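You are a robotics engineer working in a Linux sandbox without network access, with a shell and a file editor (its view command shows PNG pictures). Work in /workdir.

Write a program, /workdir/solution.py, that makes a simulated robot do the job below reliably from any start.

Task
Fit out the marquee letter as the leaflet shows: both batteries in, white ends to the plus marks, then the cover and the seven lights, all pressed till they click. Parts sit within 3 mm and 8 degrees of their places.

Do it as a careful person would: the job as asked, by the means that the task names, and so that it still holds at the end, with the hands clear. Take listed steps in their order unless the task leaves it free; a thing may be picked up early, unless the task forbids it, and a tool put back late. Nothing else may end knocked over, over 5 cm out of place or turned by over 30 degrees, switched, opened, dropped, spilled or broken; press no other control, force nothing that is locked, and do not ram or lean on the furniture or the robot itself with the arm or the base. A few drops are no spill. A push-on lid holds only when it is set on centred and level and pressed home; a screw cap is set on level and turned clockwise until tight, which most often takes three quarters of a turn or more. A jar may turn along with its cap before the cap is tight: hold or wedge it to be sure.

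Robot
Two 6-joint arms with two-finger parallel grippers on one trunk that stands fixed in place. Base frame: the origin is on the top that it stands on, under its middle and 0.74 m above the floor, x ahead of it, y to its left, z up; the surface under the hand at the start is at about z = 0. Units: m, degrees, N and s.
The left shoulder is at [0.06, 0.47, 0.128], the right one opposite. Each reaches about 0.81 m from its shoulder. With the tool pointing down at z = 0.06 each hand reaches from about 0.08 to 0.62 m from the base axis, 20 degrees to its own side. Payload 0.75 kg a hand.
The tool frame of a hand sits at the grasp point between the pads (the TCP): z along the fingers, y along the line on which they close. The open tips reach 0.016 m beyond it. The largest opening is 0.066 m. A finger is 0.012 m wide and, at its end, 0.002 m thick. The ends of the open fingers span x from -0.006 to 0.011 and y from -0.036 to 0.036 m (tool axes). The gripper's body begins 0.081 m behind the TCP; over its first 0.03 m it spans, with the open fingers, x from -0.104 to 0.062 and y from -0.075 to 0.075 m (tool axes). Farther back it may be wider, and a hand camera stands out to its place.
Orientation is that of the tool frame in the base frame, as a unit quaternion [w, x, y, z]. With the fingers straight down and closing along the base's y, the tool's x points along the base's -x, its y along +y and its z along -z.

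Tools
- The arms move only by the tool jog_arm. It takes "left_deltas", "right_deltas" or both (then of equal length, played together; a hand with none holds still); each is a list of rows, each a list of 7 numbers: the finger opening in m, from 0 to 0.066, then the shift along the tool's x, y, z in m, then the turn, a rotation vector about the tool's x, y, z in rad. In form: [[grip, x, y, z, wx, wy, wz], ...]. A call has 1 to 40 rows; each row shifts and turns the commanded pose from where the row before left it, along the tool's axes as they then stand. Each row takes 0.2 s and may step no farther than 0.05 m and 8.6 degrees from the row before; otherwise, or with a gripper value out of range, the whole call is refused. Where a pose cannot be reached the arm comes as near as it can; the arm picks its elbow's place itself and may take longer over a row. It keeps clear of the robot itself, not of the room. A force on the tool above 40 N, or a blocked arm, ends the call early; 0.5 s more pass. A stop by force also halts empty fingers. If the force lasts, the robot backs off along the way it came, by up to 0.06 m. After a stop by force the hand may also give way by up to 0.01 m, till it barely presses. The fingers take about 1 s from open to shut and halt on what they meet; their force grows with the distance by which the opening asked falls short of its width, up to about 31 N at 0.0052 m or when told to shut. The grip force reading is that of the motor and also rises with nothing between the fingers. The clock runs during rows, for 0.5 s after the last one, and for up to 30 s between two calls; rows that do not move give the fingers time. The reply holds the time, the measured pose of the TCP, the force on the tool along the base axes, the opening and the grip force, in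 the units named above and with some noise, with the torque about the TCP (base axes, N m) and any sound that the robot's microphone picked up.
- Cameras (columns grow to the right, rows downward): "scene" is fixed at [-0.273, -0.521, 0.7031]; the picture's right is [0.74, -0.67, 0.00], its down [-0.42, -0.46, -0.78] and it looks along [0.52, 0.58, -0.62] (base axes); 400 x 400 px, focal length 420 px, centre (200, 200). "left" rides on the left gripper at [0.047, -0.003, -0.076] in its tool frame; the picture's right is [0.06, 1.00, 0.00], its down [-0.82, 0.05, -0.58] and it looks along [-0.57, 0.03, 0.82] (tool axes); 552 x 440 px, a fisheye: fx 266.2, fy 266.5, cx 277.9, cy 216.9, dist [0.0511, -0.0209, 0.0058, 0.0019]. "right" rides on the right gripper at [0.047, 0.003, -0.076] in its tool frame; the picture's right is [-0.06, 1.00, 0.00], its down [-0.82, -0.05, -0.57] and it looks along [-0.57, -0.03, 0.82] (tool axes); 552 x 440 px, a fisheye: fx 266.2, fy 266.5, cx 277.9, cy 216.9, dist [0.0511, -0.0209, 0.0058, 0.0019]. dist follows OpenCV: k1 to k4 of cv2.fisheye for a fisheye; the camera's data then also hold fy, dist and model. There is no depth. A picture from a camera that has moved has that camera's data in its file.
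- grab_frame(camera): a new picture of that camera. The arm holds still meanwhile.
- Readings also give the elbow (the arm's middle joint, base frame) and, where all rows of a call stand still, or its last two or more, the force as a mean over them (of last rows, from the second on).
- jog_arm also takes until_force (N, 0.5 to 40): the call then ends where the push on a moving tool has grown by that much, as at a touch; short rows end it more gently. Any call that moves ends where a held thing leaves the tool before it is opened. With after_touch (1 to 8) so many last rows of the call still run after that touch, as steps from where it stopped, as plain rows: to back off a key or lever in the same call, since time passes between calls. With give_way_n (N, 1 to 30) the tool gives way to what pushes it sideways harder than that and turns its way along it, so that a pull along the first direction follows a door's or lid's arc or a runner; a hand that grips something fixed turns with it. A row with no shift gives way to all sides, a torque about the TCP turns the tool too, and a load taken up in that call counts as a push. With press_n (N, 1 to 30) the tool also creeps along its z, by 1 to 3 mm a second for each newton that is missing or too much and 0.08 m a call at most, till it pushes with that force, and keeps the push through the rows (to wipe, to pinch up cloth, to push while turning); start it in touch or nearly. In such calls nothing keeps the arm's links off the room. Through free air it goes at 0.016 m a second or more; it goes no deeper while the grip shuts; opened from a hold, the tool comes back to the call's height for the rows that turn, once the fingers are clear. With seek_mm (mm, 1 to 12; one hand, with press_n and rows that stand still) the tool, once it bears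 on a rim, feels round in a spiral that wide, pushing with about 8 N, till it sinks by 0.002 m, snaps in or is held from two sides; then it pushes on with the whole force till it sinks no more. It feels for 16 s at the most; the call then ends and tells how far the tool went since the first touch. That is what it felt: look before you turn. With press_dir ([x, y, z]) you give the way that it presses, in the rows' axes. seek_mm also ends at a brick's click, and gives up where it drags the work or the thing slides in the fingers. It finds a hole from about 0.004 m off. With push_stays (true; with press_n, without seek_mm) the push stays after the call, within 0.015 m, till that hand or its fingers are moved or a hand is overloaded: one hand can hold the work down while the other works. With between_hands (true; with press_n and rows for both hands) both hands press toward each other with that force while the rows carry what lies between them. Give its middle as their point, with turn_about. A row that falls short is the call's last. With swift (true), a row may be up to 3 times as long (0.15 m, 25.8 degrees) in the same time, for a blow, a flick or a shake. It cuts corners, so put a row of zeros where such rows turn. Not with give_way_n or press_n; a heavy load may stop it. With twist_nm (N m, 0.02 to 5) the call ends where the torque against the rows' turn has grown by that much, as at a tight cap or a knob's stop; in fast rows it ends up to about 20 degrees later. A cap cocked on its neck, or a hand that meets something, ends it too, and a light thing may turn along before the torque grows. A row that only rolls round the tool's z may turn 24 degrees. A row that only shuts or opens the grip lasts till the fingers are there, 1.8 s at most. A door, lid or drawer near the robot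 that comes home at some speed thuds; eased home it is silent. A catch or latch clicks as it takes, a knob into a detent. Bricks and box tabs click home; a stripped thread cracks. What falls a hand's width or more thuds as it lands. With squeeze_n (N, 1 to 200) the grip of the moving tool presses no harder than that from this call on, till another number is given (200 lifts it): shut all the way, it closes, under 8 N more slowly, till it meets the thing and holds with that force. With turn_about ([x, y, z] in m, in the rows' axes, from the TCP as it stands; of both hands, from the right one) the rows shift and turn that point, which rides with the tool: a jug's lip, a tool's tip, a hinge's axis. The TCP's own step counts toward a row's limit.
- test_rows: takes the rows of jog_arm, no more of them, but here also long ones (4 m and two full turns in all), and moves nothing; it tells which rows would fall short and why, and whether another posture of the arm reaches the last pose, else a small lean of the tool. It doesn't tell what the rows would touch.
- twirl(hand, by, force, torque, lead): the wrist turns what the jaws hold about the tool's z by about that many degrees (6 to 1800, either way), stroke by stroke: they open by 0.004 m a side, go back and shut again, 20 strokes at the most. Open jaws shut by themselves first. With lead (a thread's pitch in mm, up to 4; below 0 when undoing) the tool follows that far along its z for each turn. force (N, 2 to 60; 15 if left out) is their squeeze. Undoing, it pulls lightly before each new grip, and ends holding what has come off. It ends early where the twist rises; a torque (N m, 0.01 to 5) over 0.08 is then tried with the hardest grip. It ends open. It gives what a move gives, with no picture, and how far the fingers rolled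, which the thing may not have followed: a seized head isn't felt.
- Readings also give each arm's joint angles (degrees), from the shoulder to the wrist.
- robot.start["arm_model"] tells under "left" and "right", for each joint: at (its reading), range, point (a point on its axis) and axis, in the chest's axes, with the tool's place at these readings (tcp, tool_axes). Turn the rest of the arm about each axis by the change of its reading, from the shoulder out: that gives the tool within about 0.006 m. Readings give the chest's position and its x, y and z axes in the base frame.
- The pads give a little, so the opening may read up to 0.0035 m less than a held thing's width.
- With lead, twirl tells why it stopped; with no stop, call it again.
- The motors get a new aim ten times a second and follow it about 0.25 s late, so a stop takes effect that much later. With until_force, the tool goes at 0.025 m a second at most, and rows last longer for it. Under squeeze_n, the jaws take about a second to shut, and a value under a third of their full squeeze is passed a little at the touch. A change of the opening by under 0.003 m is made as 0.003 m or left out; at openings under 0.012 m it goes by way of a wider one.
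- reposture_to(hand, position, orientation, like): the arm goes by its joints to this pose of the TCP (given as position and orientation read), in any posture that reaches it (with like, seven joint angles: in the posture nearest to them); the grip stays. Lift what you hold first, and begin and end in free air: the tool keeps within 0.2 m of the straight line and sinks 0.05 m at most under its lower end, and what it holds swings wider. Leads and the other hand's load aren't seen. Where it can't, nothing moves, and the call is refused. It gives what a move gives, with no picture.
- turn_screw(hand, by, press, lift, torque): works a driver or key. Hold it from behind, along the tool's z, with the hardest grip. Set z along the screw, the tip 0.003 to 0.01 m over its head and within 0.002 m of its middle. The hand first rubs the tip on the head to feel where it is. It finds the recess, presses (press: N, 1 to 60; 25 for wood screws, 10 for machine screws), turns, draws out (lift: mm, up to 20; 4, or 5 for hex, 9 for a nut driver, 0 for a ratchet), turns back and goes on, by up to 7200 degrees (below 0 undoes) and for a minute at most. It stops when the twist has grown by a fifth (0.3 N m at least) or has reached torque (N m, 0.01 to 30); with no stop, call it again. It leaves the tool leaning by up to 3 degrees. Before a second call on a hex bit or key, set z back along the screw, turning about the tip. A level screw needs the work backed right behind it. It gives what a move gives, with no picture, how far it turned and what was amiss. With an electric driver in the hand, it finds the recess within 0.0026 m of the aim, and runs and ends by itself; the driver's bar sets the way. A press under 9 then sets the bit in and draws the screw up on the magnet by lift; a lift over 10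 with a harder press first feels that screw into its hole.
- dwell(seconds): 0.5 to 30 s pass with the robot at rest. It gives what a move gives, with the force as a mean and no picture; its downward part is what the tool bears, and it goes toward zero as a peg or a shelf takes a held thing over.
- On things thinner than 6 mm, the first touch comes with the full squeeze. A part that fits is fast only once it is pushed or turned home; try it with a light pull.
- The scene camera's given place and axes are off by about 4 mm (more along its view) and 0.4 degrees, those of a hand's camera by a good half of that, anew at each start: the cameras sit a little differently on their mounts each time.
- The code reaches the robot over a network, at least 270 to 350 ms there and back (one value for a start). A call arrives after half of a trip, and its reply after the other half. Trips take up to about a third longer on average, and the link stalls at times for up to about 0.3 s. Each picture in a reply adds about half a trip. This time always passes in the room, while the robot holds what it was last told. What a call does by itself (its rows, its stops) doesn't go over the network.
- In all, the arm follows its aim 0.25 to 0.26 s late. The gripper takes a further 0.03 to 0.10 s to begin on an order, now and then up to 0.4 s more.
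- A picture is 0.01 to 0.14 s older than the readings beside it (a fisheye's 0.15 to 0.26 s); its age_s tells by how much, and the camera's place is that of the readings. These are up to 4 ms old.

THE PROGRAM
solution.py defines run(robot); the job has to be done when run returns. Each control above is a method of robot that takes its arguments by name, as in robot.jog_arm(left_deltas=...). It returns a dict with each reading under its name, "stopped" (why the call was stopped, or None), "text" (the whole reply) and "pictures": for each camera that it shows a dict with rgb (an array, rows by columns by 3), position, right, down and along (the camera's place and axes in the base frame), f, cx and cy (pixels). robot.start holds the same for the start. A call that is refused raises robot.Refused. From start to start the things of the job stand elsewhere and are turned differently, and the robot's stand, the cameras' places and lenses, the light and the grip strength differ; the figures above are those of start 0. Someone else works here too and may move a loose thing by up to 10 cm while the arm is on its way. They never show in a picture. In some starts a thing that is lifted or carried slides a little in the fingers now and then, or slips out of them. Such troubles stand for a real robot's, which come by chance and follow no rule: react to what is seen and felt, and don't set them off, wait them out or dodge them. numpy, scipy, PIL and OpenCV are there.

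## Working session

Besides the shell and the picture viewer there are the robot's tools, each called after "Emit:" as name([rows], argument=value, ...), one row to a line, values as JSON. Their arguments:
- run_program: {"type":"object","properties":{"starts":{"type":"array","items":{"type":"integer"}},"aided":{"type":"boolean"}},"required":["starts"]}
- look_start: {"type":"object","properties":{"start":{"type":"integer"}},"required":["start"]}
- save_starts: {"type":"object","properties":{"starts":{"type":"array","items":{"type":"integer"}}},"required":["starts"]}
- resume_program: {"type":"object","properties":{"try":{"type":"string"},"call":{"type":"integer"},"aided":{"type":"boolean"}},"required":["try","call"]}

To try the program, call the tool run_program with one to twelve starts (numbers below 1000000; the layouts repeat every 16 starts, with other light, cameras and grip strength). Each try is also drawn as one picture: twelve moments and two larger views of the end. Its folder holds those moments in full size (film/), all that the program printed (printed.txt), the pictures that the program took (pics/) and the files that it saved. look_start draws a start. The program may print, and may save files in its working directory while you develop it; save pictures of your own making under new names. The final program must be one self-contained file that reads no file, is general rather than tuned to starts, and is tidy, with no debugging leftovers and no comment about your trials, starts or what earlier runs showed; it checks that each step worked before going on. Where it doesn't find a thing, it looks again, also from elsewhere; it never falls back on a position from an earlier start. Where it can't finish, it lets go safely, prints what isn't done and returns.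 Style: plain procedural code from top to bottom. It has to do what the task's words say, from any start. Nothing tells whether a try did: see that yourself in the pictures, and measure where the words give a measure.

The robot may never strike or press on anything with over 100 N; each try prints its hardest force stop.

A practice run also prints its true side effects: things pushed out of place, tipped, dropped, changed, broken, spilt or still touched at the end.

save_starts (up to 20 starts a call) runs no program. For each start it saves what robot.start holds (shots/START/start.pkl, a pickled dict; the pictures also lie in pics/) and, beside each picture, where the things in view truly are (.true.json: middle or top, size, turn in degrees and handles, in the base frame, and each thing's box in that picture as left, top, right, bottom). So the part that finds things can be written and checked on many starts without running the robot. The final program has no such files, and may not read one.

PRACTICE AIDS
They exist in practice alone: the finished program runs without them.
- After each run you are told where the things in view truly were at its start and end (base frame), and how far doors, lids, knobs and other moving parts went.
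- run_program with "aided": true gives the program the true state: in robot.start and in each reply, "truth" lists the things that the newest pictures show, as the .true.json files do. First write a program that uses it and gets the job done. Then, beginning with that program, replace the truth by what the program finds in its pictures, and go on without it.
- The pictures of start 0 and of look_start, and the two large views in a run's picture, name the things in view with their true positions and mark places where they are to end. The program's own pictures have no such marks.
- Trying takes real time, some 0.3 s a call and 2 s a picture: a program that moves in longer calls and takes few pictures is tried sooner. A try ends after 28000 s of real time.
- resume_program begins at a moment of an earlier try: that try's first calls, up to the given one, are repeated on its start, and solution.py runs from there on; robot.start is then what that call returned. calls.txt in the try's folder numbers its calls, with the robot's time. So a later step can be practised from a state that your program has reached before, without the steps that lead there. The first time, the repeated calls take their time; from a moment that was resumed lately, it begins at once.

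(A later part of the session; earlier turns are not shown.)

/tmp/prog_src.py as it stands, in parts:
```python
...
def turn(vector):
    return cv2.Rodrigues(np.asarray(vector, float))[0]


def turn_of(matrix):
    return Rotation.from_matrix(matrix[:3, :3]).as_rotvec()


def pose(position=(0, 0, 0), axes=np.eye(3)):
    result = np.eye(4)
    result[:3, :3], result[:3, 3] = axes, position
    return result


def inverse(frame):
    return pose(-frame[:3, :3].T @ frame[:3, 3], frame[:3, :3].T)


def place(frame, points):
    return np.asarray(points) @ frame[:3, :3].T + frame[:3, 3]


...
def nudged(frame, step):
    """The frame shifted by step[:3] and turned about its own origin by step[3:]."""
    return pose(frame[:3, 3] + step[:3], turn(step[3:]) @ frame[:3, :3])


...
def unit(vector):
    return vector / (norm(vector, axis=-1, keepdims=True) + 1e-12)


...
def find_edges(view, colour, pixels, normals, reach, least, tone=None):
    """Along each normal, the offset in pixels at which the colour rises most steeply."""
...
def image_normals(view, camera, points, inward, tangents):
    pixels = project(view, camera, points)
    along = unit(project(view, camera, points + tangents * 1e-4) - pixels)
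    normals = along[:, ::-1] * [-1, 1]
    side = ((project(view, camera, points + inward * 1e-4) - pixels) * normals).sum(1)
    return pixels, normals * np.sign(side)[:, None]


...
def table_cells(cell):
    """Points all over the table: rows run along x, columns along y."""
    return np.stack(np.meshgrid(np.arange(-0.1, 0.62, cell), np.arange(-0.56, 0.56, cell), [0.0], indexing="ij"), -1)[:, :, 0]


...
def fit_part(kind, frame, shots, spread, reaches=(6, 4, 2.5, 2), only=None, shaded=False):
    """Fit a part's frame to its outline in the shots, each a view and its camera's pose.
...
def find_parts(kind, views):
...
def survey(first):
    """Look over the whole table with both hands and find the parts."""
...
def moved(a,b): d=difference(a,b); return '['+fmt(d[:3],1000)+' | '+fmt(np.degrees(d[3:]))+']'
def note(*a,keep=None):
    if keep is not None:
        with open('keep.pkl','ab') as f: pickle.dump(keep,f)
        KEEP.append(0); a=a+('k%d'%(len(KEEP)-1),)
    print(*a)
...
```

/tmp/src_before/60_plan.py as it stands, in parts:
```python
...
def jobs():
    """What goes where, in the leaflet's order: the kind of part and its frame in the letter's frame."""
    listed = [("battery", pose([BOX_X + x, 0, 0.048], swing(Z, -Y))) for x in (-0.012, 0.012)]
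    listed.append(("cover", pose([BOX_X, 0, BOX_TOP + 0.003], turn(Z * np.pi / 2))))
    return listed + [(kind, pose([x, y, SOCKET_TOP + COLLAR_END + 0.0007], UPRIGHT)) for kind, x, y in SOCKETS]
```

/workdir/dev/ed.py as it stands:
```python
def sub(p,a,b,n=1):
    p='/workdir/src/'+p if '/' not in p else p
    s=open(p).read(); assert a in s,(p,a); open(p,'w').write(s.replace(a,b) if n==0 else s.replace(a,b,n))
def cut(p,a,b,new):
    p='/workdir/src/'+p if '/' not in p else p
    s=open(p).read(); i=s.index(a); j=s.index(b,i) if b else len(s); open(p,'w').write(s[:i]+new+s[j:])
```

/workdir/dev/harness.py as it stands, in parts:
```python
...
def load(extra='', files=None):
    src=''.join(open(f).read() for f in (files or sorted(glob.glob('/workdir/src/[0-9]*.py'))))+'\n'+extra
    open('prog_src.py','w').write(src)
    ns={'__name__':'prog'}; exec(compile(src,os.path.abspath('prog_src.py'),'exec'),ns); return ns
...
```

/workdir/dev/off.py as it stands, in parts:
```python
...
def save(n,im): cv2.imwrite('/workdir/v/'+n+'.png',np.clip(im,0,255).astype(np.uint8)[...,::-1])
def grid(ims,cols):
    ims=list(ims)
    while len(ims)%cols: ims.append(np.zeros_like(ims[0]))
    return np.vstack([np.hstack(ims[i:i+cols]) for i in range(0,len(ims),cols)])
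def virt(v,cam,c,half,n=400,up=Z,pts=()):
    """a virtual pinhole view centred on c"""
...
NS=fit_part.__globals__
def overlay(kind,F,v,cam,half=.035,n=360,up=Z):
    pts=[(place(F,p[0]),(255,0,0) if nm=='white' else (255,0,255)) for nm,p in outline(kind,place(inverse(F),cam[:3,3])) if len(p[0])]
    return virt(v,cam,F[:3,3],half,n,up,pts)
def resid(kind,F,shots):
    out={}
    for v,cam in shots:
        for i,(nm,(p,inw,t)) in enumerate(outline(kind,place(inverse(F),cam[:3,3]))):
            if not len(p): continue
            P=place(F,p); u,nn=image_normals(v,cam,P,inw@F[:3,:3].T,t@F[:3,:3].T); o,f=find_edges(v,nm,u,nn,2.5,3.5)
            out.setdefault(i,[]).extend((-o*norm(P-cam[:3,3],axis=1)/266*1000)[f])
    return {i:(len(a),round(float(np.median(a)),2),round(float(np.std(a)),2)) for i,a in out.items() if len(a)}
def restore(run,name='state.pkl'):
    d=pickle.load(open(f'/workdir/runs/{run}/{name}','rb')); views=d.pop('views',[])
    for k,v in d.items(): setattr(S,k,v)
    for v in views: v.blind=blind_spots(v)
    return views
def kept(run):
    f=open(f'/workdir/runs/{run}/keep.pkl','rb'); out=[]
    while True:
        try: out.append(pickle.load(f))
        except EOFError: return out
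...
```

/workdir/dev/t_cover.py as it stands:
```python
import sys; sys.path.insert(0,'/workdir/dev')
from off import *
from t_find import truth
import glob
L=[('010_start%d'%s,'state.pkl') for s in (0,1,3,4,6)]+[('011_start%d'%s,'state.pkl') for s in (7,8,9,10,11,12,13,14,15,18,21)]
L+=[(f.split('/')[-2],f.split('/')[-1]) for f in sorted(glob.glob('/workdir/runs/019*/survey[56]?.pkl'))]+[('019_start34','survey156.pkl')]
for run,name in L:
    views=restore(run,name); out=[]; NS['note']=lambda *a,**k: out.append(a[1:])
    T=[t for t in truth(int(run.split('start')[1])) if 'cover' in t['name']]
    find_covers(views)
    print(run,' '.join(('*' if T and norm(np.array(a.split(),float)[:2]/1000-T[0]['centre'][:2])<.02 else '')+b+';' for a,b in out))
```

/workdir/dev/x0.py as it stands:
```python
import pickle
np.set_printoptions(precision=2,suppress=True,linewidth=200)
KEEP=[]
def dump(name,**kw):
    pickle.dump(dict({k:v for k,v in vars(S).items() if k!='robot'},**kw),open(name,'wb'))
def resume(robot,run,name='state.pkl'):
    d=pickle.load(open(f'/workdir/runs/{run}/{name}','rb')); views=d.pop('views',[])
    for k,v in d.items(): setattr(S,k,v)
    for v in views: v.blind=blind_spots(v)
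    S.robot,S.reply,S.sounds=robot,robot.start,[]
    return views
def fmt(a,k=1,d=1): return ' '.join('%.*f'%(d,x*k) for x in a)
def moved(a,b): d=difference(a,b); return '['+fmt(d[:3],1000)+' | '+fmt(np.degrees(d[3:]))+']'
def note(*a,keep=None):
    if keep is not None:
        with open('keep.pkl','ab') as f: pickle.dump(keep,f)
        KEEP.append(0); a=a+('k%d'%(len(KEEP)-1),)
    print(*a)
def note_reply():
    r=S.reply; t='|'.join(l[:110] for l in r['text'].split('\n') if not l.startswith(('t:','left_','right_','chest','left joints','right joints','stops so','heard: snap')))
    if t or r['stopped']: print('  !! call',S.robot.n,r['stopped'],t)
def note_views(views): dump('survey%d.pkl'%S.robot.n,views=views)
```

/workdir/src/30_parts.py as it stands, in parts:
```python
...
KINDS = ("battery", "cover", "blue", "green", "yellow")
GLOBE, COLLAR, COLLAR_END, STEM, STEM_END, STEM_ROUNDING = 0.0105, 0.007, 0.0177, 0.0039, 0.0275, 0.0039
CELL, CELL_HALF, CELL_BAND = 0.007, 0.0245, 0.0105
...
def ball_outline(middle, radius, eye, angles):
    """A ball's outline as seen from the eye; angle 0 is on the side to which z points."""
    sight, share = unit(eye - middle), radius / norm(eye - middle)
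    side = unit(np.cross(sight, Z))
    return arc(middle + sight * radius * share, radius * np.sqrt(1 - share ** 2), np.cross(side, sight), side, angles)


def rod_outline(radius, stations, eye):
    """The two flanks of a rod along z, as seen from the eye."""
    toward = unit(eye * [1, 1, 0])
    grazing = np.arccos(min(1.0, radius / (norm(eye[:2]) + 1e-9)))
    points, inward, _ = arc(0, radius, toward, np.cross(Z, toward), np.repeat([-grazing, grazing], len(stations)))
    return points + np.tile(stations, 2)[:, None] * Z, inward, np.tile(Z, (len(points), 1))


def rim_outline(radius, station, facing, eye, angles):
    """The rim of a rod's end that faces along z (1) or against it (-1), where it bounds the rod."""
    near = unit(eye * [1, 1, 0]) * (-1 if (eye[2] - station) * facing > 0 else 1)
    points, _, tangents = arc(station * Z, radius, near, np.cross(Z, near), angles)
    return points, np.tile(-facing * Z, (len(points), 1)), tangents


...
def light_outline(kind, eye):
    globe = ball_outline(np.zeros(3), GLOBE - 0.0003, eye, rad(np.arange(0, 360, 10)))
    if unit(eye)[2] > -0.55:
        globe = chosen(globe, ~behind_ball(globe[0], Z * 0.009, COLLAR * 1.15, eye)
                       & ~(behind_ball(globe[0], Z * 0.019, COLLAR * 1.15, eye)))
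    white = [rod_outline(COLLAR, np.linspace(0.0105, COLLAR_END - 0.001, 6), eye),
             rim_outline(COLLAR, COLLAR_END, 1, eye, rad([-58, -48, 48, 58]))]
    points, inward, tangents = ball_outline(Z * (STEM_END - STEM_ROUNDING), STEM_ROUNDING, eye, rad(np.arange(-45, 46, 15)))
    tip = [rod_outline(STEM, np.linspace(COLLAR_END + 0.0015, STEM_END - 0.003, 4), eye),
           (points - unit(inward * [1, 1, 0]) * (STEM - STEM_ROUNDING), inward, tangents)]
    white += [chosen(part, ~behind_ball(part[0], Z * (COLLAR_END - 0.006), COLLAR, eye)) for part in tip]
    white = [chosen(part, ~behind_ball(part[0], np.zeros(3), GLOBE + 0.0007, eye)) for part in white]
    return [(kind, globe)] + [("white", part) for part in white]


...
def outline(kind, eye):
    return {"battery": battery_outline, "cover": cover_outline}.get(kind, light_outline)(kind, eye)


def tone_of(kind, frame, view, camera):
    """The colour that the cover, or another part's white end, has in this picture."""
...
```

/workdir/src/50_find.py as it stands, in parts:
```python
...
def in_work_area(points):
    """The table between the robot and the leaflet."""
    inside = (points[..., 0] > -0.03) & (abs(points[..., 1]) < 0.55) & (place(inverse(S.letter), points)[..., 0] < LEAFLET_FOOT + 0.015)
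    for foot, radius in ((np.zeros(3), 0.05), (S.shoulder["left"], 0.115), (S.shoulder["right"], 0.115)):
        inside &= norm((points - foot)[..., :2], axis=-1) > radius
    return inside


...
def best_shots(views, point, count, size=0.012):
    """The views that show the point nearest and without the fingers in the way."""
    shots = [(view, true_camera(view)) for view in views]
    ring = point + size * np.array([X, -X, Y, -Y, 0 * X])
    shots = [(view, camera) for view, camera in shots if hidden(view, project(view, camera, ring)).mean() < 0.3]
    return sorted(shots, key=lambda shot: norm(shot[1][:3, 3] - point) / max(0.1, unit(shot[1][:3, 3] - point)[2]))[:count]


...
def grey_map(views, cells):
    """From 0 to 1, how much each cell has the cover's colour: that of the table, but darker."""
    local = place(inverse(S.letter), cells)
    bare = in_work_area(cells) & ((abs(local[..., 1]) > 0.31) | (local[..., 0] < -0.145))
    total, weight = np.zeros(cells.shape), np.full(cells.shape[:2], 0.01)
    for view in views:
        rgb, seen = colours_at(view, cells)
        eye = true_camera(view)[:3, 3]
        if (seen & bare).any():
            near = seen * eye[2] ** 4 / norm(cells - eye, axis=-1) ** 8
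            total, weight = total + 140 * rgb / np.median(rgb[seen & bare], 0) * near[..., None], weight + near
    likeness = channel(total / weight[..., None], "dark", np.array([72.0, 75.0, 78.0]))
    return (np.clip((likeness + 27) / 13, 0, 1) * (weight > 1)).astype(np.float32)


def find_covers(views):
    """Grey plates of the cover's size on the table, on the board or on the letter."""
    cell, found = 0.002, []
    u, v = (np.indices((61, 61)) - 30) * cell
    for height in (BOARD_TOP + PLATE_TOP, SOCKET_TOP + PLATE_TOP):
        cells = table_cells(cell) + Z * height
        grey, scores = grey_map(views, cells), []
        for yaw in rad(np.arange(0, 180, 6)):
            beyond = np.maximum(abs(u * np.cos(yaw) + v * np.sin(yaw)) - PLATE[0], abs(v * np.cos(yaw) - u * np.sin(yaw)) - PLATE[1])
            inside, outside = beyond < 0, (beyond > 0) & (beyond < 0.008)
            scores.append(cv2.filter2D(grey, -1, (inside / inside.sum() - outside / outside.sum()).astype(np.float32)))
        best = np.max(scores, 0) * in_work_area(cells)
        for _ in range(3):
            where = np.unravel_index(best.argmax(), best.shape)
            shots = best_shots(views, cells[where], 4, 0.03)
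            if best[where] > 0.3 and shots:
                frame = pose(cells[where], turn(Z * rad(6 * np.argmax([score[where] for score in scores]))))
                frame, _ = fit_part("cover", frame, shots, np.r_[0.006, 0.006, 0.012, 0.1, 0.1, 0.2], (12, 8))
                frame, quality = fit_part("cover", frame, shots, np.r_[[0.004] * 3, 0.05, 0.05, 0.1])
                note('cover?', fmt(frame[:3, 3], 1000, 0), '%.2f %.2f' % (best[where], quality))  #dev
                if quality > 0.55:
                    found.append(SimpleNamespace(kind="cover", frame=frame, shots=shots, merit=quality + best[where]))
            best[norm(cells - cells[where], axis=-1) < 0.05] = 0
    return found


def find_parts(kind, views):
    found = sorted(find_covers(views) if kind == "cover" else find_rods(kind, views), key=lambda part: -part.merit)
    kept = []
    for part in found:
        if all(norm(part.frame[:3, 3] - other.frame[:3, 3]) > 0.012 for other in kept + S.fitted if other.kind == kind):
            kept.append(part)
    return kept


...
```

View /workdir/v/a.png

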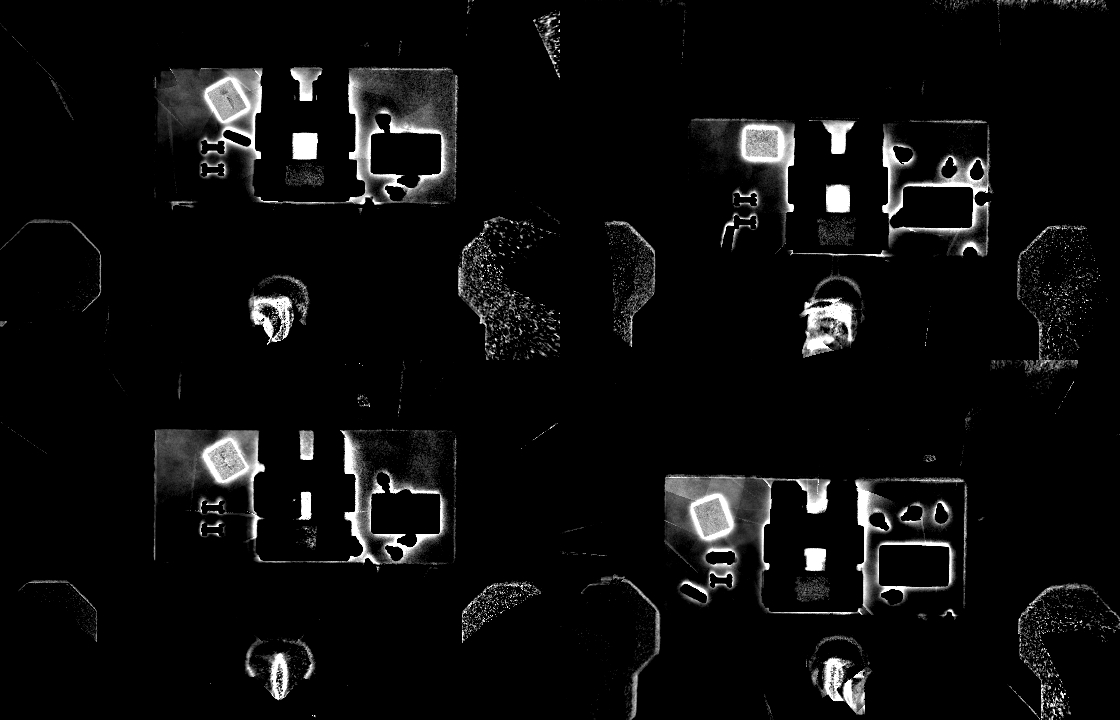

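```bash
cd /workdir; cat > /tmp/e.py <<'E'
import sys; sys.path.insert(0,'/workdir/dev')
from ed import *
sub('50_find.py','np.array([72.0, 75.0, 78.0])','np.array([74.0, 75.0, 76.0])')
cut('50_find.py','def find_covers(views):','def find_parts','''def find_cover(views):
    """The grey plate of the cover's size on the table or the board, else on the letter."""
    cell, found = 0.002, []
    u, v = (np.indices((61, 61)) - 30) * cell
    for on_letter, height, least in ((False, BOARD_TOP, 0.55), (True, SOCKET_TOP, 0.7)):
        cells = table_cells(cell) + Z * (height + PLATE_TOP)
        grey, scores = grey_map(views, cells), []
        for yaw in rad(np.arange(0, 180, 6)):
            beyond = np.maximum(abs(u * np.cos(yaw) + v * np.sin(yaw)) - PLATE[0], abs(v * np.cos(yaw) - u * np.sin(yaw)) - PLATE[1])
            inside, outside = beyond < 0, (beyond > 0) & (beyond < 0.008)
            scores.append(cv2.filter2D(grey, -1, (inside / inside.sum() - outside / outside.sum()).astype(np.float32)))
        over_letter = (abs(place(inverse(S.letter), cells)[..., :2]) < (0.13, 0.09)).all(-1)
        best = np.max(scores, 0) * (in_work_area(cells) & (over_letter == on_letter))
        for _ in range(3):
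            where = np.unravel_index(best.argmax(), best.shape)
            shots = best_shots(views, cells[where], 4, 0.03)
            if best[where] > 0.2 and shots:
                guess = pose(cells[where], turn(Z * rad(6 * np.argmax([score[where] for score in scores]))))
                for yaw in (0, np.pi / 2):
                    frame, _ = fit_part("cover", guess @ pose(axes=turn(Z * yaw)), shots, np.r_[0.006, 0.006, 0.01, 0.1, 0.1, 0.2], (12, 8))
                    frame, quality = fit_part("cover", frame, shots, np.r_[[0.004] * 3, 0.05, 0.05, 0.1])
                    note('cover?', fmt(frame[:3, 3], 1000, 0), '%.2f %.2f' % (best[where], quality))  #dev
                    if quality > least and (frame[2, 3] > FACE_TOP + 0.004 or not on_letter):
                        found.append(SimpleNamespace(kind="cover", frame=frame, shots=shots, merit=quality + best[where]))
            best[norm(cells - cells[where], axis=-1) < 0.05] = 0
        if found:
            break
    return found


''')
sub('50_find.py','find_covers(views) if','find_cover(views) if')
sub('/workdir/dev/t_cover.py','find_covers','find_cover')
E
python /tmp/e.py; time python dev/t_cover.py
```

```text
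010_start0 *0.63 0.42; *0.63 0.94; 0.28 0.30; 0.28 0.21; 0.23 0.30; 0.23 0.26;
010_start1 *0.62 0.42; *0.62 0.93; 0.30 0.38; 0.30 0.24; 0.23 0.08; 0.23 0.05;
010_start3 *0.58 0.54; *0.58 0.98; 0.35 0.21; 0.35 0.13; 0.27 0.20; 0.27 0.18;
010_start4 *0.60 0.39; *0.60 0.96; 0.27 0.24; 0.27 0.18; 0.26 0.05; 0.26 0.05;
010_start6 *0.60 0.44; *0.60 0.98; 0.28 0.28; 0.28 0.23; 0.27 0.05; 0.27 0.12;
011_start7 *0.61 0.49; *0.61 0.99; 0.33 0.06; 0.33 0.05; 0.32 0.43; 0.32 0.43;
011_start8 *0.56 0.46; *0.56 0.99; 0.33 0.16; 0.33 0.22; 0.30 0.13; 0.30 0.21;
011_start9 *0.54 0.45; *0.54 0.91; 0.34 0.17; 0.34 0.17; 0.34 0.24; 0.34 0.24;
011_start10 *0.63 0.51; *0.63 0.97; 0.31 0.74; 0.31 0.70; 0.29 0.15; 0.29 0.10;
011_start11 *0.55 0.49; *0.55 0.97; 0.38 0.27; 0.38 0.21; 0.32 0.16; 0.32 0.20;
011_start12 *0.61 0.47; *0.61 0.93; 0.36 0.34; 0.36 0.20; 0.29 0.27; 0.29 0.32;
011_start13 *0.66 0.40; *0.66 0.98; 0.25 0.02; 0.25 0.11; 0.24 0.26; 0.24 0.22;
011_start14 *0.64 0.45; *0.64 0.96; 0.29 0.48; 0.29 0.49; 0.26 0.31; 0.26 0.40;
011_start15 *0.56 0.38; *0.56 0.95; 0.41 0.38; 0.41 0.32; 0.36 0.21; 0.36 0.33;
011_start18 *0.67 0.42; *0.67 0.95; 0.38 0.30; 0.38 0.28; 0.37 0.20; 0.37 0.21;
011_start21 *0.63 0.39; *0.63 0.96; 0.29 0.07; 0.29 0.10; 0.27 0.28; 0.27 0.27;
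019_start32 *0.64 0.43; *0.64 0.98; 0.31 0.19; 0.31 0.10; 0.27 0.46; 0.27 0.55;
019_start34 *0.59 0.36; *0.59 0.98; 0.35 0.27; 0.35 0.17; 0.30 0.14; 0.30 0.12;
019_start35 *0.61 0.54; *0.61 0.90; 0.32 0.12; 0.32 0.13; 0.28 0.16; 0.28 0.11;
019_start36 *0.58 0.42; *0.58 0.94; 0.23 0.29; 0.23 0.14; 0.22 0.07; 0.22 0.07;
019_start39 *0.61 0.49; *0.61 1.00; 0.28 0.03; 0.28 0.04; 0.26 0.29; 0.26 0.36;
019_start44 *0.65 0.49; *0.65 0.90; 0.32 0.04; 0.32 0.05; 0.30 0.04; 0.30 0.05;
019_start34 *0.59 0.56; *0.59 0.94; 0.43 0.20; 0.43 0.21; 0.38 0.32; 0.38 0.24;
real	0m49.186s
user	0m48.787s
sys	0m0.507s
```

```bash
cd /workdir; cat > /tmp/c.py <<'E'
import sys; sys.path.insert(0,'/workdir/dev')
from off import *
ims=[]
for run,name in (('019_start34','survey60.pkl'),('011_start12','state.pkl')):
    views=restore(run,name)
    f0=NS['fit_part']; log=[]
    def fp(*a,**k):
        r=f0(*a,**k); log.append((a[1],r[0],a[2])); return r
    NS['fit_part']=fp; NS['note']=lambda *a,**k:0
    find_cover(views); NS['fit_part']=f0
    for a,b,sh in log[:4]:
        print(fmt(a[:3,3],1000),fmt(np.degrees(turn_of(a))),moved(b,a))
    for F in (log[0][0],log[1][1],log[2][0],log[3][1]): ims.append(overlay('cover',F,*log[0][2][0],.06,280))
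save('a',grid(ims,4))
E
python /tmp/c.py
```

```text
428.0 110.0 18.0 0.0 0.0 120.0 [-2.8 -3.7 -4.2 | 7.9 -3.0 2.1]
425.2 106.3 13.8 1.6 -10.1 121.9 [0.7 -1.4 1.0 | 0.9 2.4 -1.1]
428.0 110.0 18.0 -0.0 -0.0 -150.0 [-9.4 -4.4 0.4 | 0.4 0.5 0.4]
418.6 105.6 18.4 -0.5 0.7 -149.6 [-0.0 -0.0 0.0 | 0.1 -0.0 0.0]
332.0 166.0 18.0 0.0 0.0 174.0 [3.7 -4.9 -1.8 | 2.5 9.0 6.0]
335.7 161.1 16.2 14.3 -3.2 179.4 [0.9 0.1 -1.2 | -0.5 0.4 -0.4]
332.0 166.0 18.0 -0.0 -0.0 -96.0 [0.3 -10.6 0.7 | -0.2 0.3 4.2]
332.3 155.4 18.7 -0.4 0.0 -91.8 [-0.0 -0.0 -0.1 | -0.1 -0.2 -0.0]
```

View /workdir/v/a.png

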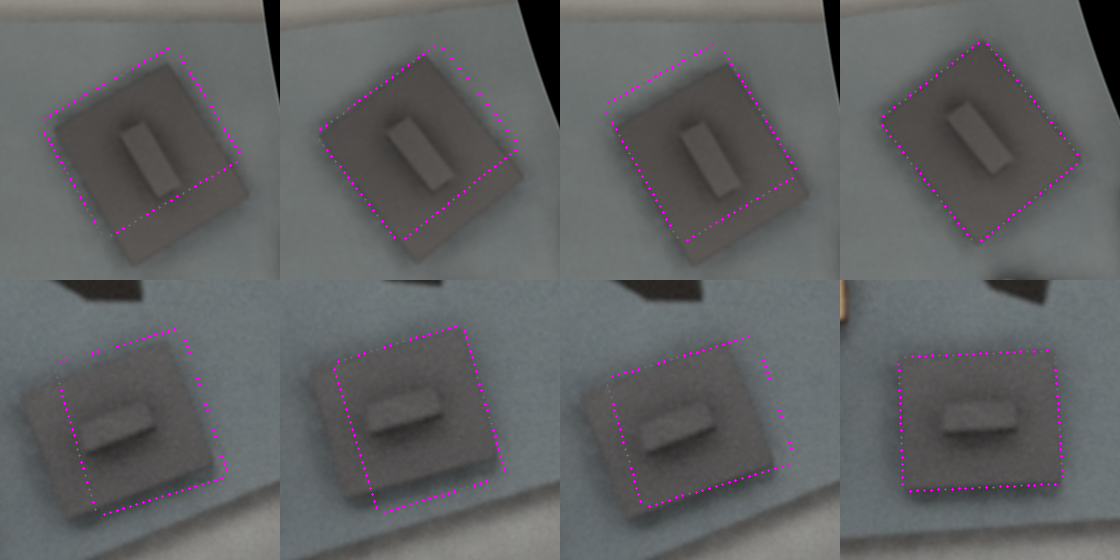

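```bash
cd /workdir; cat > /tmp/c.py <<'E'
import sys; sys.path.insert(0,'/workdir/dev')
from off import *
ims=[]
c0=NS['channel']; got=[]
NS['channel']=lambda rgb,*a: (got.append(rgb),c0(rgb,*a))[1]
for run,name,p in (('019_start34','survey60.pkl',(.4186,.1056)),('011_start12','state.pkl',(.332,.155))):
    views=restore(run,name)
    g=grey_map(views,table_cells(.002)+Z*.018)
    i,j=int((p[0]+.1)/.002),int((p[1]+.56)/.002)
    print(' | '.join(fmt(c,1,0)+' %.1f'%q for c,q in zip(got[-1][i,j:j+36:3],g[i,j:j+36:3])))
E
python /tmp/c.py
```

```text
73 72 73 1.0 | 72 70 72 1.0 | 76 75 76 1.0 | 70 69 70 1.0 | 73 72 73 1.0 | 74 73 75 1.0 | 73 77 79 1.0 | 86 92 96 0.3 | 97 103 107 0.0 | 100 107 110 0.0 | 101 108 111 0.0 | 100 108 111 0.0
66 64 66 1.0 | 66 65 67 1.0 | 58 57 58 1.0 | 59 58 59 1.0 | 69 68 69 1.0 | 75 74 75 1.0 | 69 72 74 1.0 | 88 95 99 0.1 | 95 102 107 0.0 | 100 109 112 0.0 | 103 110 115 0.0 | 101 109 114 0.0
```

```bash
cd /workdir; cat > /tmp/e.py <<'E'
import sys; sys.path.insert(0,'/workdir/dev')
from ed import *
sub('50_find.py','np.array([74.0, 75.0, 76.0])','np.array([83.0, 82.0, 83.0])')
sub('50_find.py','np.clip((likeness + 27) / 13, 0, 1)','np.clip((likeness + 23) / 17, 0, 1)')
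sub('50_find.py','(beyond > 0) & (beyond < 0.008)','(beyond > 0.001) & (beyond < 0.012)')
E
python /tmp/e.py; time python dev/t_cover.py
```

```text
010_start0 *0.94 0.94; *0.94 0.47; 0.28 0.54; 0.28 0.40; 0.26 0.12; 0.26 0.14;
010_start1 *0.94 0.93; *0.94 0.32; 0.31 0.38; 0.31 0.24; 0.27 0.13; 0.27 0.08;
010_start3 *0.95 0.98; *0.95 0.35; 0.28 0.12; 0.28 0.09; 0.27 0.21; 0.27 0.15;
010_start4 *0.94 0.96; *0.94 0.40; 0.37 0.25; 0.37 0.18; 0.29 0.04; 0.29 0.06;
010_start6 *0.90 0.96; *0.90 0.57; 0.31 0.07; 0.31 0.07; 0.27 0.21; 0.27 0.22;
011_start7 *0.95 0.99; *0.95 0.49; 0.32 0.43; 0.32 0.43; 0.32 0.11; 0.32 0.09;
011_start8 *0.95 0.94; *0.95 0.31; 0.34 0.20; 0.34 0.22; 0.28 0.13; 0.28 0.21;
011_start9 *0.90 0.91; *0.90 0.39; 0.38 0.17; 0.38 0.20; 0.31 0.24; 0.31 0.34;
011_start10 *0.92 0.99; *0.92 0.59; 0.32 0.69; 0.32 0.65; 0.31 0.14; 0.31 0.15;
011_start11 *0.91 0.97; *0.91 0.42; 0.42 0.27; 0.42 0.26; 0.33 0.20; 0.33 0.15;
011_start12 *0.97 0.93; *0.97 0.41; 0.35 0.32; 0.35 0.27; 0.29 0.07; 0.29 0.09;
011_start13 *0.89 0.98; *0.89 0.38; 0.26 0.10; 0.26 0.14; 0.25 0.02; 0.25 0.06;
011_start14 *0.94 0.96; *0.94 0.30; 0.27 0.16; 0.27 0.17; 0.25 0.45; 0.25 0.47;
011_start15 *0.98 0.95; *0.98 0.41; 0.38 0.24; 0.38 0.22; 0.34 0.28; 0.34 0.23;
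011_start18 *0.95 0.95; *0.95 0.28; 0.39 0.29; 0.39 0.28; 0.35 0.22; 0.35 0.23;
011_start21 *0.94 0.96; *0.94 0.31; 0.33 0.15; 0.33 0.13; 0.29 0.10; 0.29 0.12;
019_start32 *0.92 0.98; *0.92 0.50; 0.37 0.21; 0.37 0.16; 0.32 0.36; 0.32 0.34;
019_start34 *0.95 0.98; *0.95 0.42; 0.33 0.30; 0.33 0.29; 0.33 0.12; 0.33 0.10;
019_start35 *0.92 0.94; *0.92 0.31; 0.32 0.20; 0.32 0.08; 0.29 0.13; 0.29 0.14;
019_start36 *0.94 0.93; *0.94 0.26; 0.34 0.22; 0.34 0.21; 0.24 0.05; 0.24 0.07;
019_start39 *0.95 1.00; *0.95 0.46; 0.29 0.15; 0.29 0.17; 0.27 0.31; 0.27 0.37;
019_start44 *0.96 0.93; *0.96 0.38; 0.35 0.11; 0.35 0.11; 0.30 0.04; 0.30 0.05;
019_start34 *0.95 0.94; *0.95 0.50; 0.42 0.20; 0.42 0.21; 0.37 0.30; 0.37 0.23;
real	0m50.778s
user	0m50.026s
sys	0m0.407s
```

```bash
cd /workdir; cat > /tmp/e.py <<'E'
import sys; sys.path.insert(0,'/workdir/dev')
from ed import *
cut('50_find.py','def find_cover(views):','def find_parts','''def find_cover(views):
    """The grey plate of the cover's size on the table or the board, else on the letter."""
    cell = 0.002
    u, v = (np.indices((61, 61)) - 30) * cell
    for on_letter, height in ((False, BOARD_TOP), (True, SOCKET_TOP)):
        cells = table_cells(cell) + Z * (height + PLATE_TOP)
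        over_letter = (abs(place(inverse(S.letter), cells)[..., :2]) < (0.13, 0.09)).all(-1)
        grey, scores = grey_map(views, cells), []
        for yaw in rad(np.arange(0, 180, 6)):
            beyond = np.maximum(abs(u * np.cos(yaw) + v * np.sin(yaw)) - PLATE[0], abs(v * np.cos(yaw) - u * np.sin(yaw)) - PLATE[1])
            inside, outside = beyond < 0, (beyond > 0.001) & (beyond < 0.012)
            scores.append(cv2.filter2D(grey, -1, (inside / inside.sum() - outside / outside.sum()).astype(np.float32)))
        scores = np.array(scores) * (in_work_area(cells) & (over_letter == on_letter))
        heading, row, column = np.unravel_index(scores.argmax(), scores.shape)
        shots = best_shots(views, cells[row, column], 4, 0.03)
        if scores.max() > 0.5 and shots:
            frame = pose(cells[row, column], turn(Z * rad(6 * heading)))
            frame, _ = fit_part("cover", frame, shots, np.r_[0.006, 0.006, 0.01, 0.1, 0.1, 0.2], (12, 8))
            frame, quality = fit_part("cover", frame, shots, np.r_[[0.004] * 3, 0.05, 0.05, 0.1])
            note('cover?', fmt(frame[:3, 3], 1000, 0), '%.2f %.2f' % (scores.max(), quality))  #dev
            if quality > 0.5 and (frame[2, 3] > FACE_TOP + 0.004 or not on_letter):
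                return [SimpleNamespace(kind="cover", frame=frame, merit=quality)]
    return []


''')
E
python /tmp/e.py; cat > /tmp/c.py <<'E'
import sys; sys.path.insert(0,'/workdir/dev')
from off import *
for run in ('019_start34','019_start44','019_start32','019_start35','019_start36','019_start39'):
    restore(run); K=kept(run); s=run
    for i,k in enumerate(K):
        if k[2]=='cover':
            v,cam,_,F=k[:4]; f,q=fit_part('cover',F,[(v,cam)],np.r_[.002,.002,.002,.04,.04,.04]); s+='\n   k%d %s %.2f %s'%(i,'H' if len(k)>4 else ' ',q,moved(f,F))
    if '34' not in run: print(s)
E
python /tmp/c.py; python dev/t_truth.py | head -30
```

```text
019_start44
   k8   0.00 [0.0 0.0 0.0 | 0.0 0.0 0.0]
   k9   0.98 [0.2 -0.7 1.2 | 3.9 -0.1 -1.0]
   k10 H 1.00 [0.1 0.2 0.1 | 0.3 2.3 0.1]
   k11 H 0.94 [-0.1 0.3 0.4 | -0.0 0.6 -0.3]
   k12   0.77 [-0.2 0.0 -0.1 | 0.1 -0.2 -0.2]
019_start32
   k8   1.00 [-0.7 -0.8 -1.2 | 1.3 0.2 -0.2]
   k9 H 0.96 [0.1 0.2 0.0 | 0.7 0.2 -0.1]
   k10 H 0.86 [0.0 0.1 -0.2 | -0.6 0.6 -0.2]
   k11 H 0.68 [0.1 0.2 -0.3 | 0.3 -2.0 -0.1]
   k12   0.91 [-0.3 -0.2 -1.7 | -1.3 0.6 0.4]
019_start35
   k9   0.92 [-0.1 -0.1 0.8 | -0.2 -0.6 -0.0]
   k10 H 1.00 [0.0 0.0 -0.3 | -0.2 -0.3 0.0]
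   k11 H 0.92 [-0.1 0.1 0.2 | 0.6 0.2 -0.1]
   k12   0.83 [-0.2 0.0 -0.2 | -0.2 -0.1 -0.0]
019_start36
   k8   1.00 [-0.1 -0.1 0.6 | 0.4 -0.4 -0.0]
   k9 H 0.94 [-0.1 0.1 -0.0 | 0.2 -0.9 -0.0]
   k10 H 0.82 [-0.3 -0.0 1.2 | -0.2 1.7 -0.1]
   k11   0.83 [-0.1 -0.3 -1.0 | -0.6 0.2 0.2]
019_start39
   k8   1.00 [-0.1 -0.3 -0.2 | -0.1 0.1 0.1]
   k9 H 0.98 [-0.1 0.1 0.2 | -0.3 0.1 -0.1]
   k10 H 0.98 [-0.0 0.1 0.2 | -0.0 0.2 -0.3]
   k11 H 0.48 [-0.2 0.4 -0.7 | 0.1 -3.9 -0.8]
   k12 H 0.51 [-0.7 0.1 -0.2 | 0.0 -0.9 -0.3]
   k13 H 0.50 [-0.1 0.4 -0.5 | 0.3 -2.8 -1.1]
   k14 H 0.50 [-0.6 -0.3 0.1 | -0.0 1.3 0.8]
   k15 H 1.00 [-0.1 0.0 0.2 | -0.1 -0.1 -0.1]
   k16 H 0.94 [0.2 0.2 -0.9 | 0.2 -4.0 -0.1]
   k17   0.76 [-0.2 -0.1 -0.9 | 1.3 -0.1 -0.3]
110 {'name': 'blue globe light', 'centre': [0.281, -0.167, 0.087], 'size': [0.021, 0.021, 0.038], 'yaw': -91.0, 'tilt': 3, 'foot_top_z': [0.068, 0.107]}
32 14 first a 39 true 3  tilt   0.9 e -0.7 0.2 1.1 tilt   4.4 e -0.8 1.2 1.2 q0.74
32 15       a 40 true 3  tilt   0.9 e 0.4 0.0 -0.6 tilt   4.2 e 0.3 0.1 0.3 q0.76
32 18 first a 36 true 79  tilt  81.0 e 1.0 -1.2 0.9 tilt  82.2 e -1.7 -0.1 1.1 q0.78
32 19       a 37 true 2  tilt   1.0 e 0.5 -0.6 0.8 tilt   3.0 e 0.4 -0.6 0.1 q0.71
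32 20       a 39 true 2  tilt   0.2 e -0.4 0.1 0.6 tilt   3.2 e -0.7 0.1 1.0 q0.65
32 21       a 39 true 3  tilt   1.2 e -0.2 0.3 0.2 tilt   2.5 e -0.3 0.2 0.7 q0.77
32 22       a 42 true 2  tilt   0.6 e 0.1 0.3 0.1 tilt   5.1 e -0.0 0.5 0.2 q0.69
32 23       a 42 true 7  tilt   1.4 e -0.4 0.0 1.2 tilt   1.2 e -0.0 -0.1 0.8 q0.85
32 24       a 44 true 7  tilt   0.4 e 0.2 0.4 0.8 tilt   1.4 e 0.1 0.5 0.8 q0.82
32 25       a 42 true 7  tilt   1.2 e -0.0 -0.0 0.4 tilt   1.8 e 0.2 -0.1 0.2 q0.77
32 28 first a 44 true 77  tilt  78.6 e -1.0 0.4 0.4 tilt  81.3 e -1.2 1.6 2.0 q0.84
32 29       a 47 true 2  tilt   0.3 e 0.3 0.1 0.4 tilt   4.5 e 0.1 0.2 0.3 q0.74
32 32 first a 36 true 76  tilt  77.8 e 0.2 0.4 -0.8 tilt  79.0 e 0.2 1.6 1.5 q0.88
32 33       a 36 true 2  tilt   0.4 e 0.7 -0.9 0.0 tilt   1.4 e 0.6 -0.7 0.1 q0.76
32 34       a 36 true 2  tilt   0.5 e 0.8 0.3 -1.0 tilt   1.5 e 0.0 0.1 0.2 q0.69
32 35       a 36 true 3  tilt   0.8 e -0.4 0.2 -0.5 tilt   0.5 e -0.8 0.2 0.3 q0.60
32 38 first a 36 true 77  tilt  78.8 e 0.7 -1.2 0.9 tilt  80.4 e -0.4 -0.4 1.3 q0.84
32 39       a 37 true 4  tilt   1.2 e -0.4 0.2 0.6 tilt   2.0 e -0.8 0.2 0.8 q0.86
32 40       a 39 true 3  tilt   0.5 e -0.3 0.7 0.0 tilt   3.3 e -0.8 0.7 0.8 q0.72
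32 41       a 36 true 4  tilt   1.2 e -0.3 -0.0 0.5 tilt   0.8 e -0.1 0.2 0.3 q0.69
32 44 first a 45 true 78  tilt  79.3 e 1.1 -2.1 1.2 tilt  82.1 e -0.6 -0.9 2.0 q0.90
32 45       a 44 true 1  tilt   0.5 e 0.8 0.6 -0.5 tilt   2.4 e 1.0 0.6 -1.4 q0.66
32 48 first a 60 true 79  tilt  79.1 e 0.7 -1.1 -0.2 tilt  83.9 e -0.6 -0.2 0.3 q1.00
32 49       a 60 true 1  tilt   0.3 e 0.5 0.8 -0.7 tilt   4.5 e 0.3 1.0 -1.1 q0.86
32 50       a 56 true 5  tilt   1.4 e 1.6 1.0 -0.9 tilt   2.4 e 0.9 0.9 -0.5 q0.62
32 51       a 56 true 4  tilt   0.5 e 0.8 0.7 -1.2 tilt   0.5 e 0.9 0.8 -1.1 q0.84
32 52       a 59 true 4  tilt   0.8 e 1.5 0.4 -1.6 tilt   2.5 e 1.7 0.5 -2.1 q0.67
32 53       a 60 true 5  tilt   1.4 e 1.0 1.2 -1.3 tilt   2.9 e 1.1 1.3 -1.7 q0.70
32 54       a 63 true 4  tilt   0.0 e 1.7 0.6 -1.6 tilt   6.4 e 2.0 0.6 -2.2 q0.67
```

```bash
cd /workdir; cat > /tmp/c.py <<'E'
import sys; sys.path.insert(0,'/workdir/dev')
from off import *
DATA=pickle.load(open('/tmp/hand.pkl','rb')); ims=[]
F1=[D for D in DATA if D['first'] and 70<D['t']['tilt']<85]
print(len(F1))
for D in F1[::4][:6]:
    F=D['F']; v,cam=D['view'],D['cam']
    ims.append(virt(v,cam,place(F,Z*.012),.022,400,up=-cam[:3,1]))
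save('a',grid(ims,3))
E
python /tmp/c.py
```

```text
40
```

View /workdir/v/a.png

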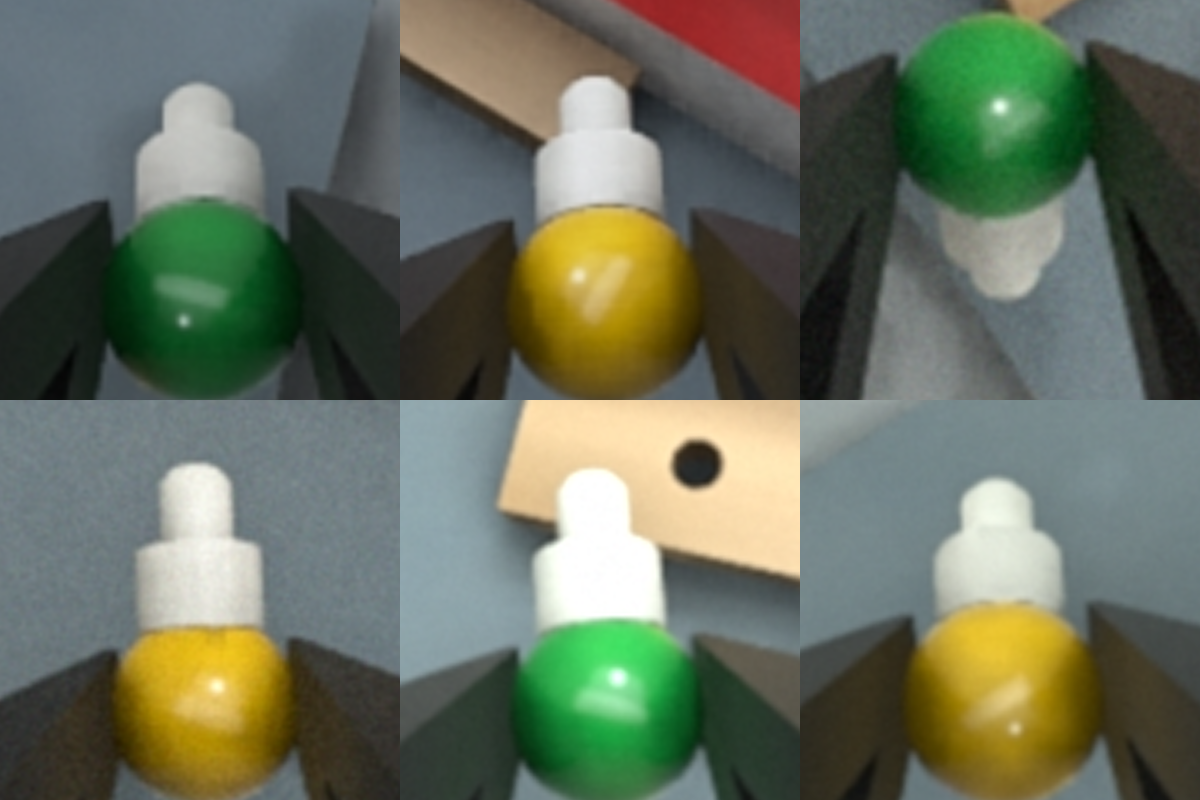

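```bash
cd /workdir; cat > /tmp/e.py <<'E'
import sys; sys.path.insert(0,'/workdir/dev')
from ed import *
sub('30_parts.py','GLOBE, COLLAR, COLLAR_END, STEM, STEM_END, STEM_ROUNDING = 0.0105, 0.007, 0.0177, 0.0039, 0.0275, 0.0039','GLOBE, COLLAR, COLLAR_END, STEM, STEM_END, STEM_TIP = 0.0105, 0.007, 0.0177, 0.0039, 0.0275, 0.0022')
cut('30_parts.py','    points, inward, tangents = ball_outline(Z * (STEM_END','    white += [chosen','''    tip = [rod_outline(STEM, np.linspace(COLLAR_END + 0.0015, STEM_END - 0.0035, 4), eye),
           rim_outline(STEM_TIP, STEM_END, 1, eye, rad(np.arange(-36, 37, 18)))]
''')
E
python /tmp/e.py; cat > dev/t_shape.py <<'E'
import sys; sys.path.insert(0,'/workdir/dev')
from off import *
DATA=pickle.load(open('/tmp/hand.pkl','rb'))
F1=[D for D in DATA if D['first'] and 70<D['t']['tilt']<85]
for a in sys.argv[1:]: k,v=a.split('='); NS[k]=float(v)/1000
def res(kind,F,v,cam):
    tone=tone_of(kind,F,v,cam); out=[]
    for nm,(p,inw,t) in outline(kind,place(inverse(F),cam[:3,3])):
        if not len(p): out.append(np.nan); continue
        P=place(F,p); u,nn=image_normals(v,cam,P,inw@F[:3,:3].T,t@F[:3,:3].T); o,f=find_edges(v,nm,u,nn,3,3.5,tone)
        out.append(np.median((-o*norm(P-cam[:3,3],axis=1)/266*1000)[f]) if f.sum()>1 else np.nan)
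    return out
R=[]
for D in F1:
    T,t,v,cam=D['T'],D['t'],D['view'],D['cam']; G=D['G']
    W=T@G; ax=unit(np.cross(W[:3,2],Z)); d=np.arccos(-W[2,2])-rad(t['tilt']); W=nudged(W,np.r_[0,0,0,-ax*d]); G0=inverse(T)@W
    g,_=fit_part(D['kind'],G0,[(v,cam)],np.r_[.003,.003,.003,1e-4,1e-4,1e-4],only=D['kind'])
    g,_=fit_part(D['kind'],g,[(v,cam)],np.r_[.00005,.001,.00005,.04,1e-4,.04],shaded=True)
    f,q=fit_part(D['kind'],G,[(v,cam)],np.r_[0.003,0.001,0.003,0.04,0.2,0.04],shaded=True)
    e=lambda F: T[:3,:3].T@(place(T@F,Z*.0085)+D['off']-t['centre'])*1000
    a=lambda F: np.degrees(np.arctan2(F[0,2],F[2,2]))
    R.append([a(G0),a(G)-a(G0),a(f)-a(G0),q,*e(G),*e(g),*e(f),*res(D['kind'],g,v,cam),int(D['run'][9:])])
R=np.array(R); ok=(R[:,0]>25)&(R[:,0]<65)
print('n',ok.sum(),'  a, prior err, fit err, q, e prior, e globe, e fit, resid(globe, collar, rim, stem, tip)')
print(np.nanmedian(R[ok],0)[:-1]); print(np.nanstd(R[ok],0)[:-1])
for s in np.unique(R[:,-1]): print(np.nanmedian(R[ok&(R[:,-1]==s)],0))
E
python dev/t_shape.py
```

```text
n 32   a, prior err, fit err, q, e prior, e globe, e fit, resid(globe, collar, rim, stem, tip)
[40.4   1.91  0.51  0.86  0.7  -0.21 -0.28 -0.21  0.36  0.22 -0.69  0.23  0.98 -0.02  0.06 -0.17  0.18 -0.06]
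[9.42 0.97 1.89 0.1  1.81 1.35 1.76 1.35 1.47 1.33 1.3  1.44 1.55 0.05 0.1  0.2  0.12 0.25]
[36.8   1.72  0.67  0.83  0.7  -1.12  0.65 -0.35 -0.02  0.53 -0.77 -0.13  1.21 -0.03  0.02 -0.15  0.18 -0.05 32.  ]
[39.82  2.92  0.1   0.84  1.57 -0.1  -0.15 -0.21  0.16  0.12 -0.16  0.14  0.71 -0.03  0.09 -0.28  0.17 -0.23 35.  ]
[39.67  2.45  0.52  0.81  2.3  -0.14  0.71  0.3   0.08  0.98  0.18  0.    1.26 -0.02  0.06 -0.25  0.21 -0.14 36.  ]
[46.75  1.82  0.76  0.88 -0.62  0.08 -0.46 -0.56  0.61 -0.15 -0.87  0.58  0.28  0.01  0.08  0.05  0.17  0.06 39.  ]
[33.67  1.91  0.38  0.9  -1.21 -0.81 -1.33 -0.61  0.89  0.12 -0.97  0.69  0.97 -0.04  0.05 -0.32  0.17 -0.2  44.  ]
```

```bash
cd /workdir; cat > /tmp/e.py <<'E'
import sys; sys.path.insert(0,'/workdir/dev')
from ed import *
sub('30_parts.py','0.0105, 0.007, 0.0177, 0.0039, 0.0275, 0.0022','0.0105, 0.007, 0.0175, 0.004, 0.0275, 0.0022')
sub('60_plan.py','COLLAR_END + 0.0007','COLLAR_END + 0.0009')
E
python /tmp/e.py; python dev/t_shape.py | head -3; cat > /tmp/c.py <<'E'
import sys; sys.path.insert(0,'/workdir/dev')
from off import *
import glob
DATA=pickle.load(open('/tmp/hand.pkl','rb'))
for d in sorted(glob.glob('/workdir/runs/019*')):
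    run=d.split('/')[-1]; 
    if '34' in run: continue
    K=kept(run); views=restore(run,sorted([f.split('/')[-1] for f in glob.glob(d+'/survey[56]?.pkl')])[0])
    P=[p for k in ('blue','green','yellow') for p in find_parts(k,views)]
    tl=lambda F: np.degrees(np.arccos(-F[2,2]))
    print(run,'survey',' '.join('%.1f'%tl(p.frame) for p in P))
    s=''
    for D in DATA:
        if D['run']==run and D['first']:
            v,cam,kind,F=K[D['i']-1]; f,q=fit_part(kind,F,[(v,cam)],np.r_[[.003]*3,[.2]*3])
            s+='  (old %.1f free %.1f G %.1f true %d)'%(tl(F),tl(f),tl(D['T']@D['G']),D['t']['tilt'])
    print(s)
E
python /tmp/c.py
```

```text
n 32   a, prior err, fit err, q, e prior, e globe, e fit, resid(globe, collar, rim, stem, tip)
[40.4   1.91 -0.33  0.87  0.7  -0.21 -0.28 -0.21  0.36  0.22 -0.51  0.26  0.68 -0.03  0.06 -0.01  0.07 -0.06]
[9.42 0.97 1.8  0.1  1.81 1.35 1.76 1.34 1.46 1.33 1.28 1.44 1.59 0.06 0.13 0.2  0.09 0.25]
019_start32 survey 0.0 75.7 77.9 77.1 76.2 76.5 77.0
  (old 0.0 free 0.0 G 0.9 true 3)  (old 79.5 free 78.5 G 81.0 true 79)  (old 78.6 free 76.9 G 78.6 true 77)  (old 79.0 free 78.3 G 77.8 true 76)  (old 78.7 free 77.9 G 78.8 true 77)  (old 79.2 free 78.2 G 79.3 true 78)  (old 78.4 free 75.7 G 79.1 true 79)
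019_start35 survey 76.9 0.0 78.5 77.2 77.6 82.6 80.1
  (old 80.3 free 78.2 G 80.1 true 79)  (old 79.7 free 77.5 G 80.0 true 77)  (old 0.8 free 14.7 G 1.5 true 1)  (old 78.9 free 77.8 G 79.0 true 78)  (old 79.4 free 77.5 G 79.6 true 78)  (old 83.1 free 81.8 G 82.9 true 80)  (old 78.6 free 77.3 G 78.7 true 77)  (old 80.5 free 75.7 G 80.0 true 77)  (old 78.1 free 79.1 G 77.7 true 76)  (old 79.2 free 77.3 G 79.3 true 76)
019_start36 survey 77.0 79.4 102.1 0.0 76.7 76.8 78.9
  (old 78.3 free 76.8 G 78.9 true 77)  (old 82.1 free 79.5 G 81.4 true 80)  (old 101.7 free 98.4 G 102.2 true 101)  (old 80.1 free 78.1 G 80.1 true 77)  (old 0.5 free 10.4 G 0.2 true 1)  (old 79.3 free 78.7 G 79.0 true 77)  (old 80.3 free 86.8 G 79.6 true 77)  (old 79.7 free 77.7 G 79.9 true 77)  (old 79.3 free 75.9 G 79.2 true 79)  (old 81.7 free 77.6 G 81.5 true 76)
019_start39 survey 77.5 76.0 76.9 77.3 77.1 77.0 77.3
  (old 78.7 free 75.6 G 78.7 true 77)  (old 79.0 free 76.1 G 79.8 true 78)  (old 78.7 free 73.7 G 78.9 true 79)  (old 79.1 free 77.3 G 79.2 true 78)  (old 79.0 free 77.5 G 78.1 true 75)  (old 79.4 free 77.2 G 79.2 true 77)  (old 80.2 free 76.5 G 80.1 true 77)  (old 75.5 free 72.5 G 75.9 true 79)  (old 79.3 free 78.3 G 79.4 true 78)
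019_start44 survey 77.4 74.1 76.1 76.8 77.6 78.4 70.1
  (old 79.0 free 78.0 G 79.0 true 77)  (old 77.5 free 76.7 G 76.9 true 75)  (old 81.1 free 86.1 G 80.9 true 76)  (old 79.5 free 78.8 G 79.7 true 78)  (old 72.8 free 72.1 G 72.3 true 70)  (old 79.3 free 78.5 G 79.6 true 78)  (old 77.3 free 76.4 G 77.6 true 77)  (old 79.8 free 76.7 G 80.7 true 78)  (old 80.6 free 77.2 G 80.0 true 77)
```

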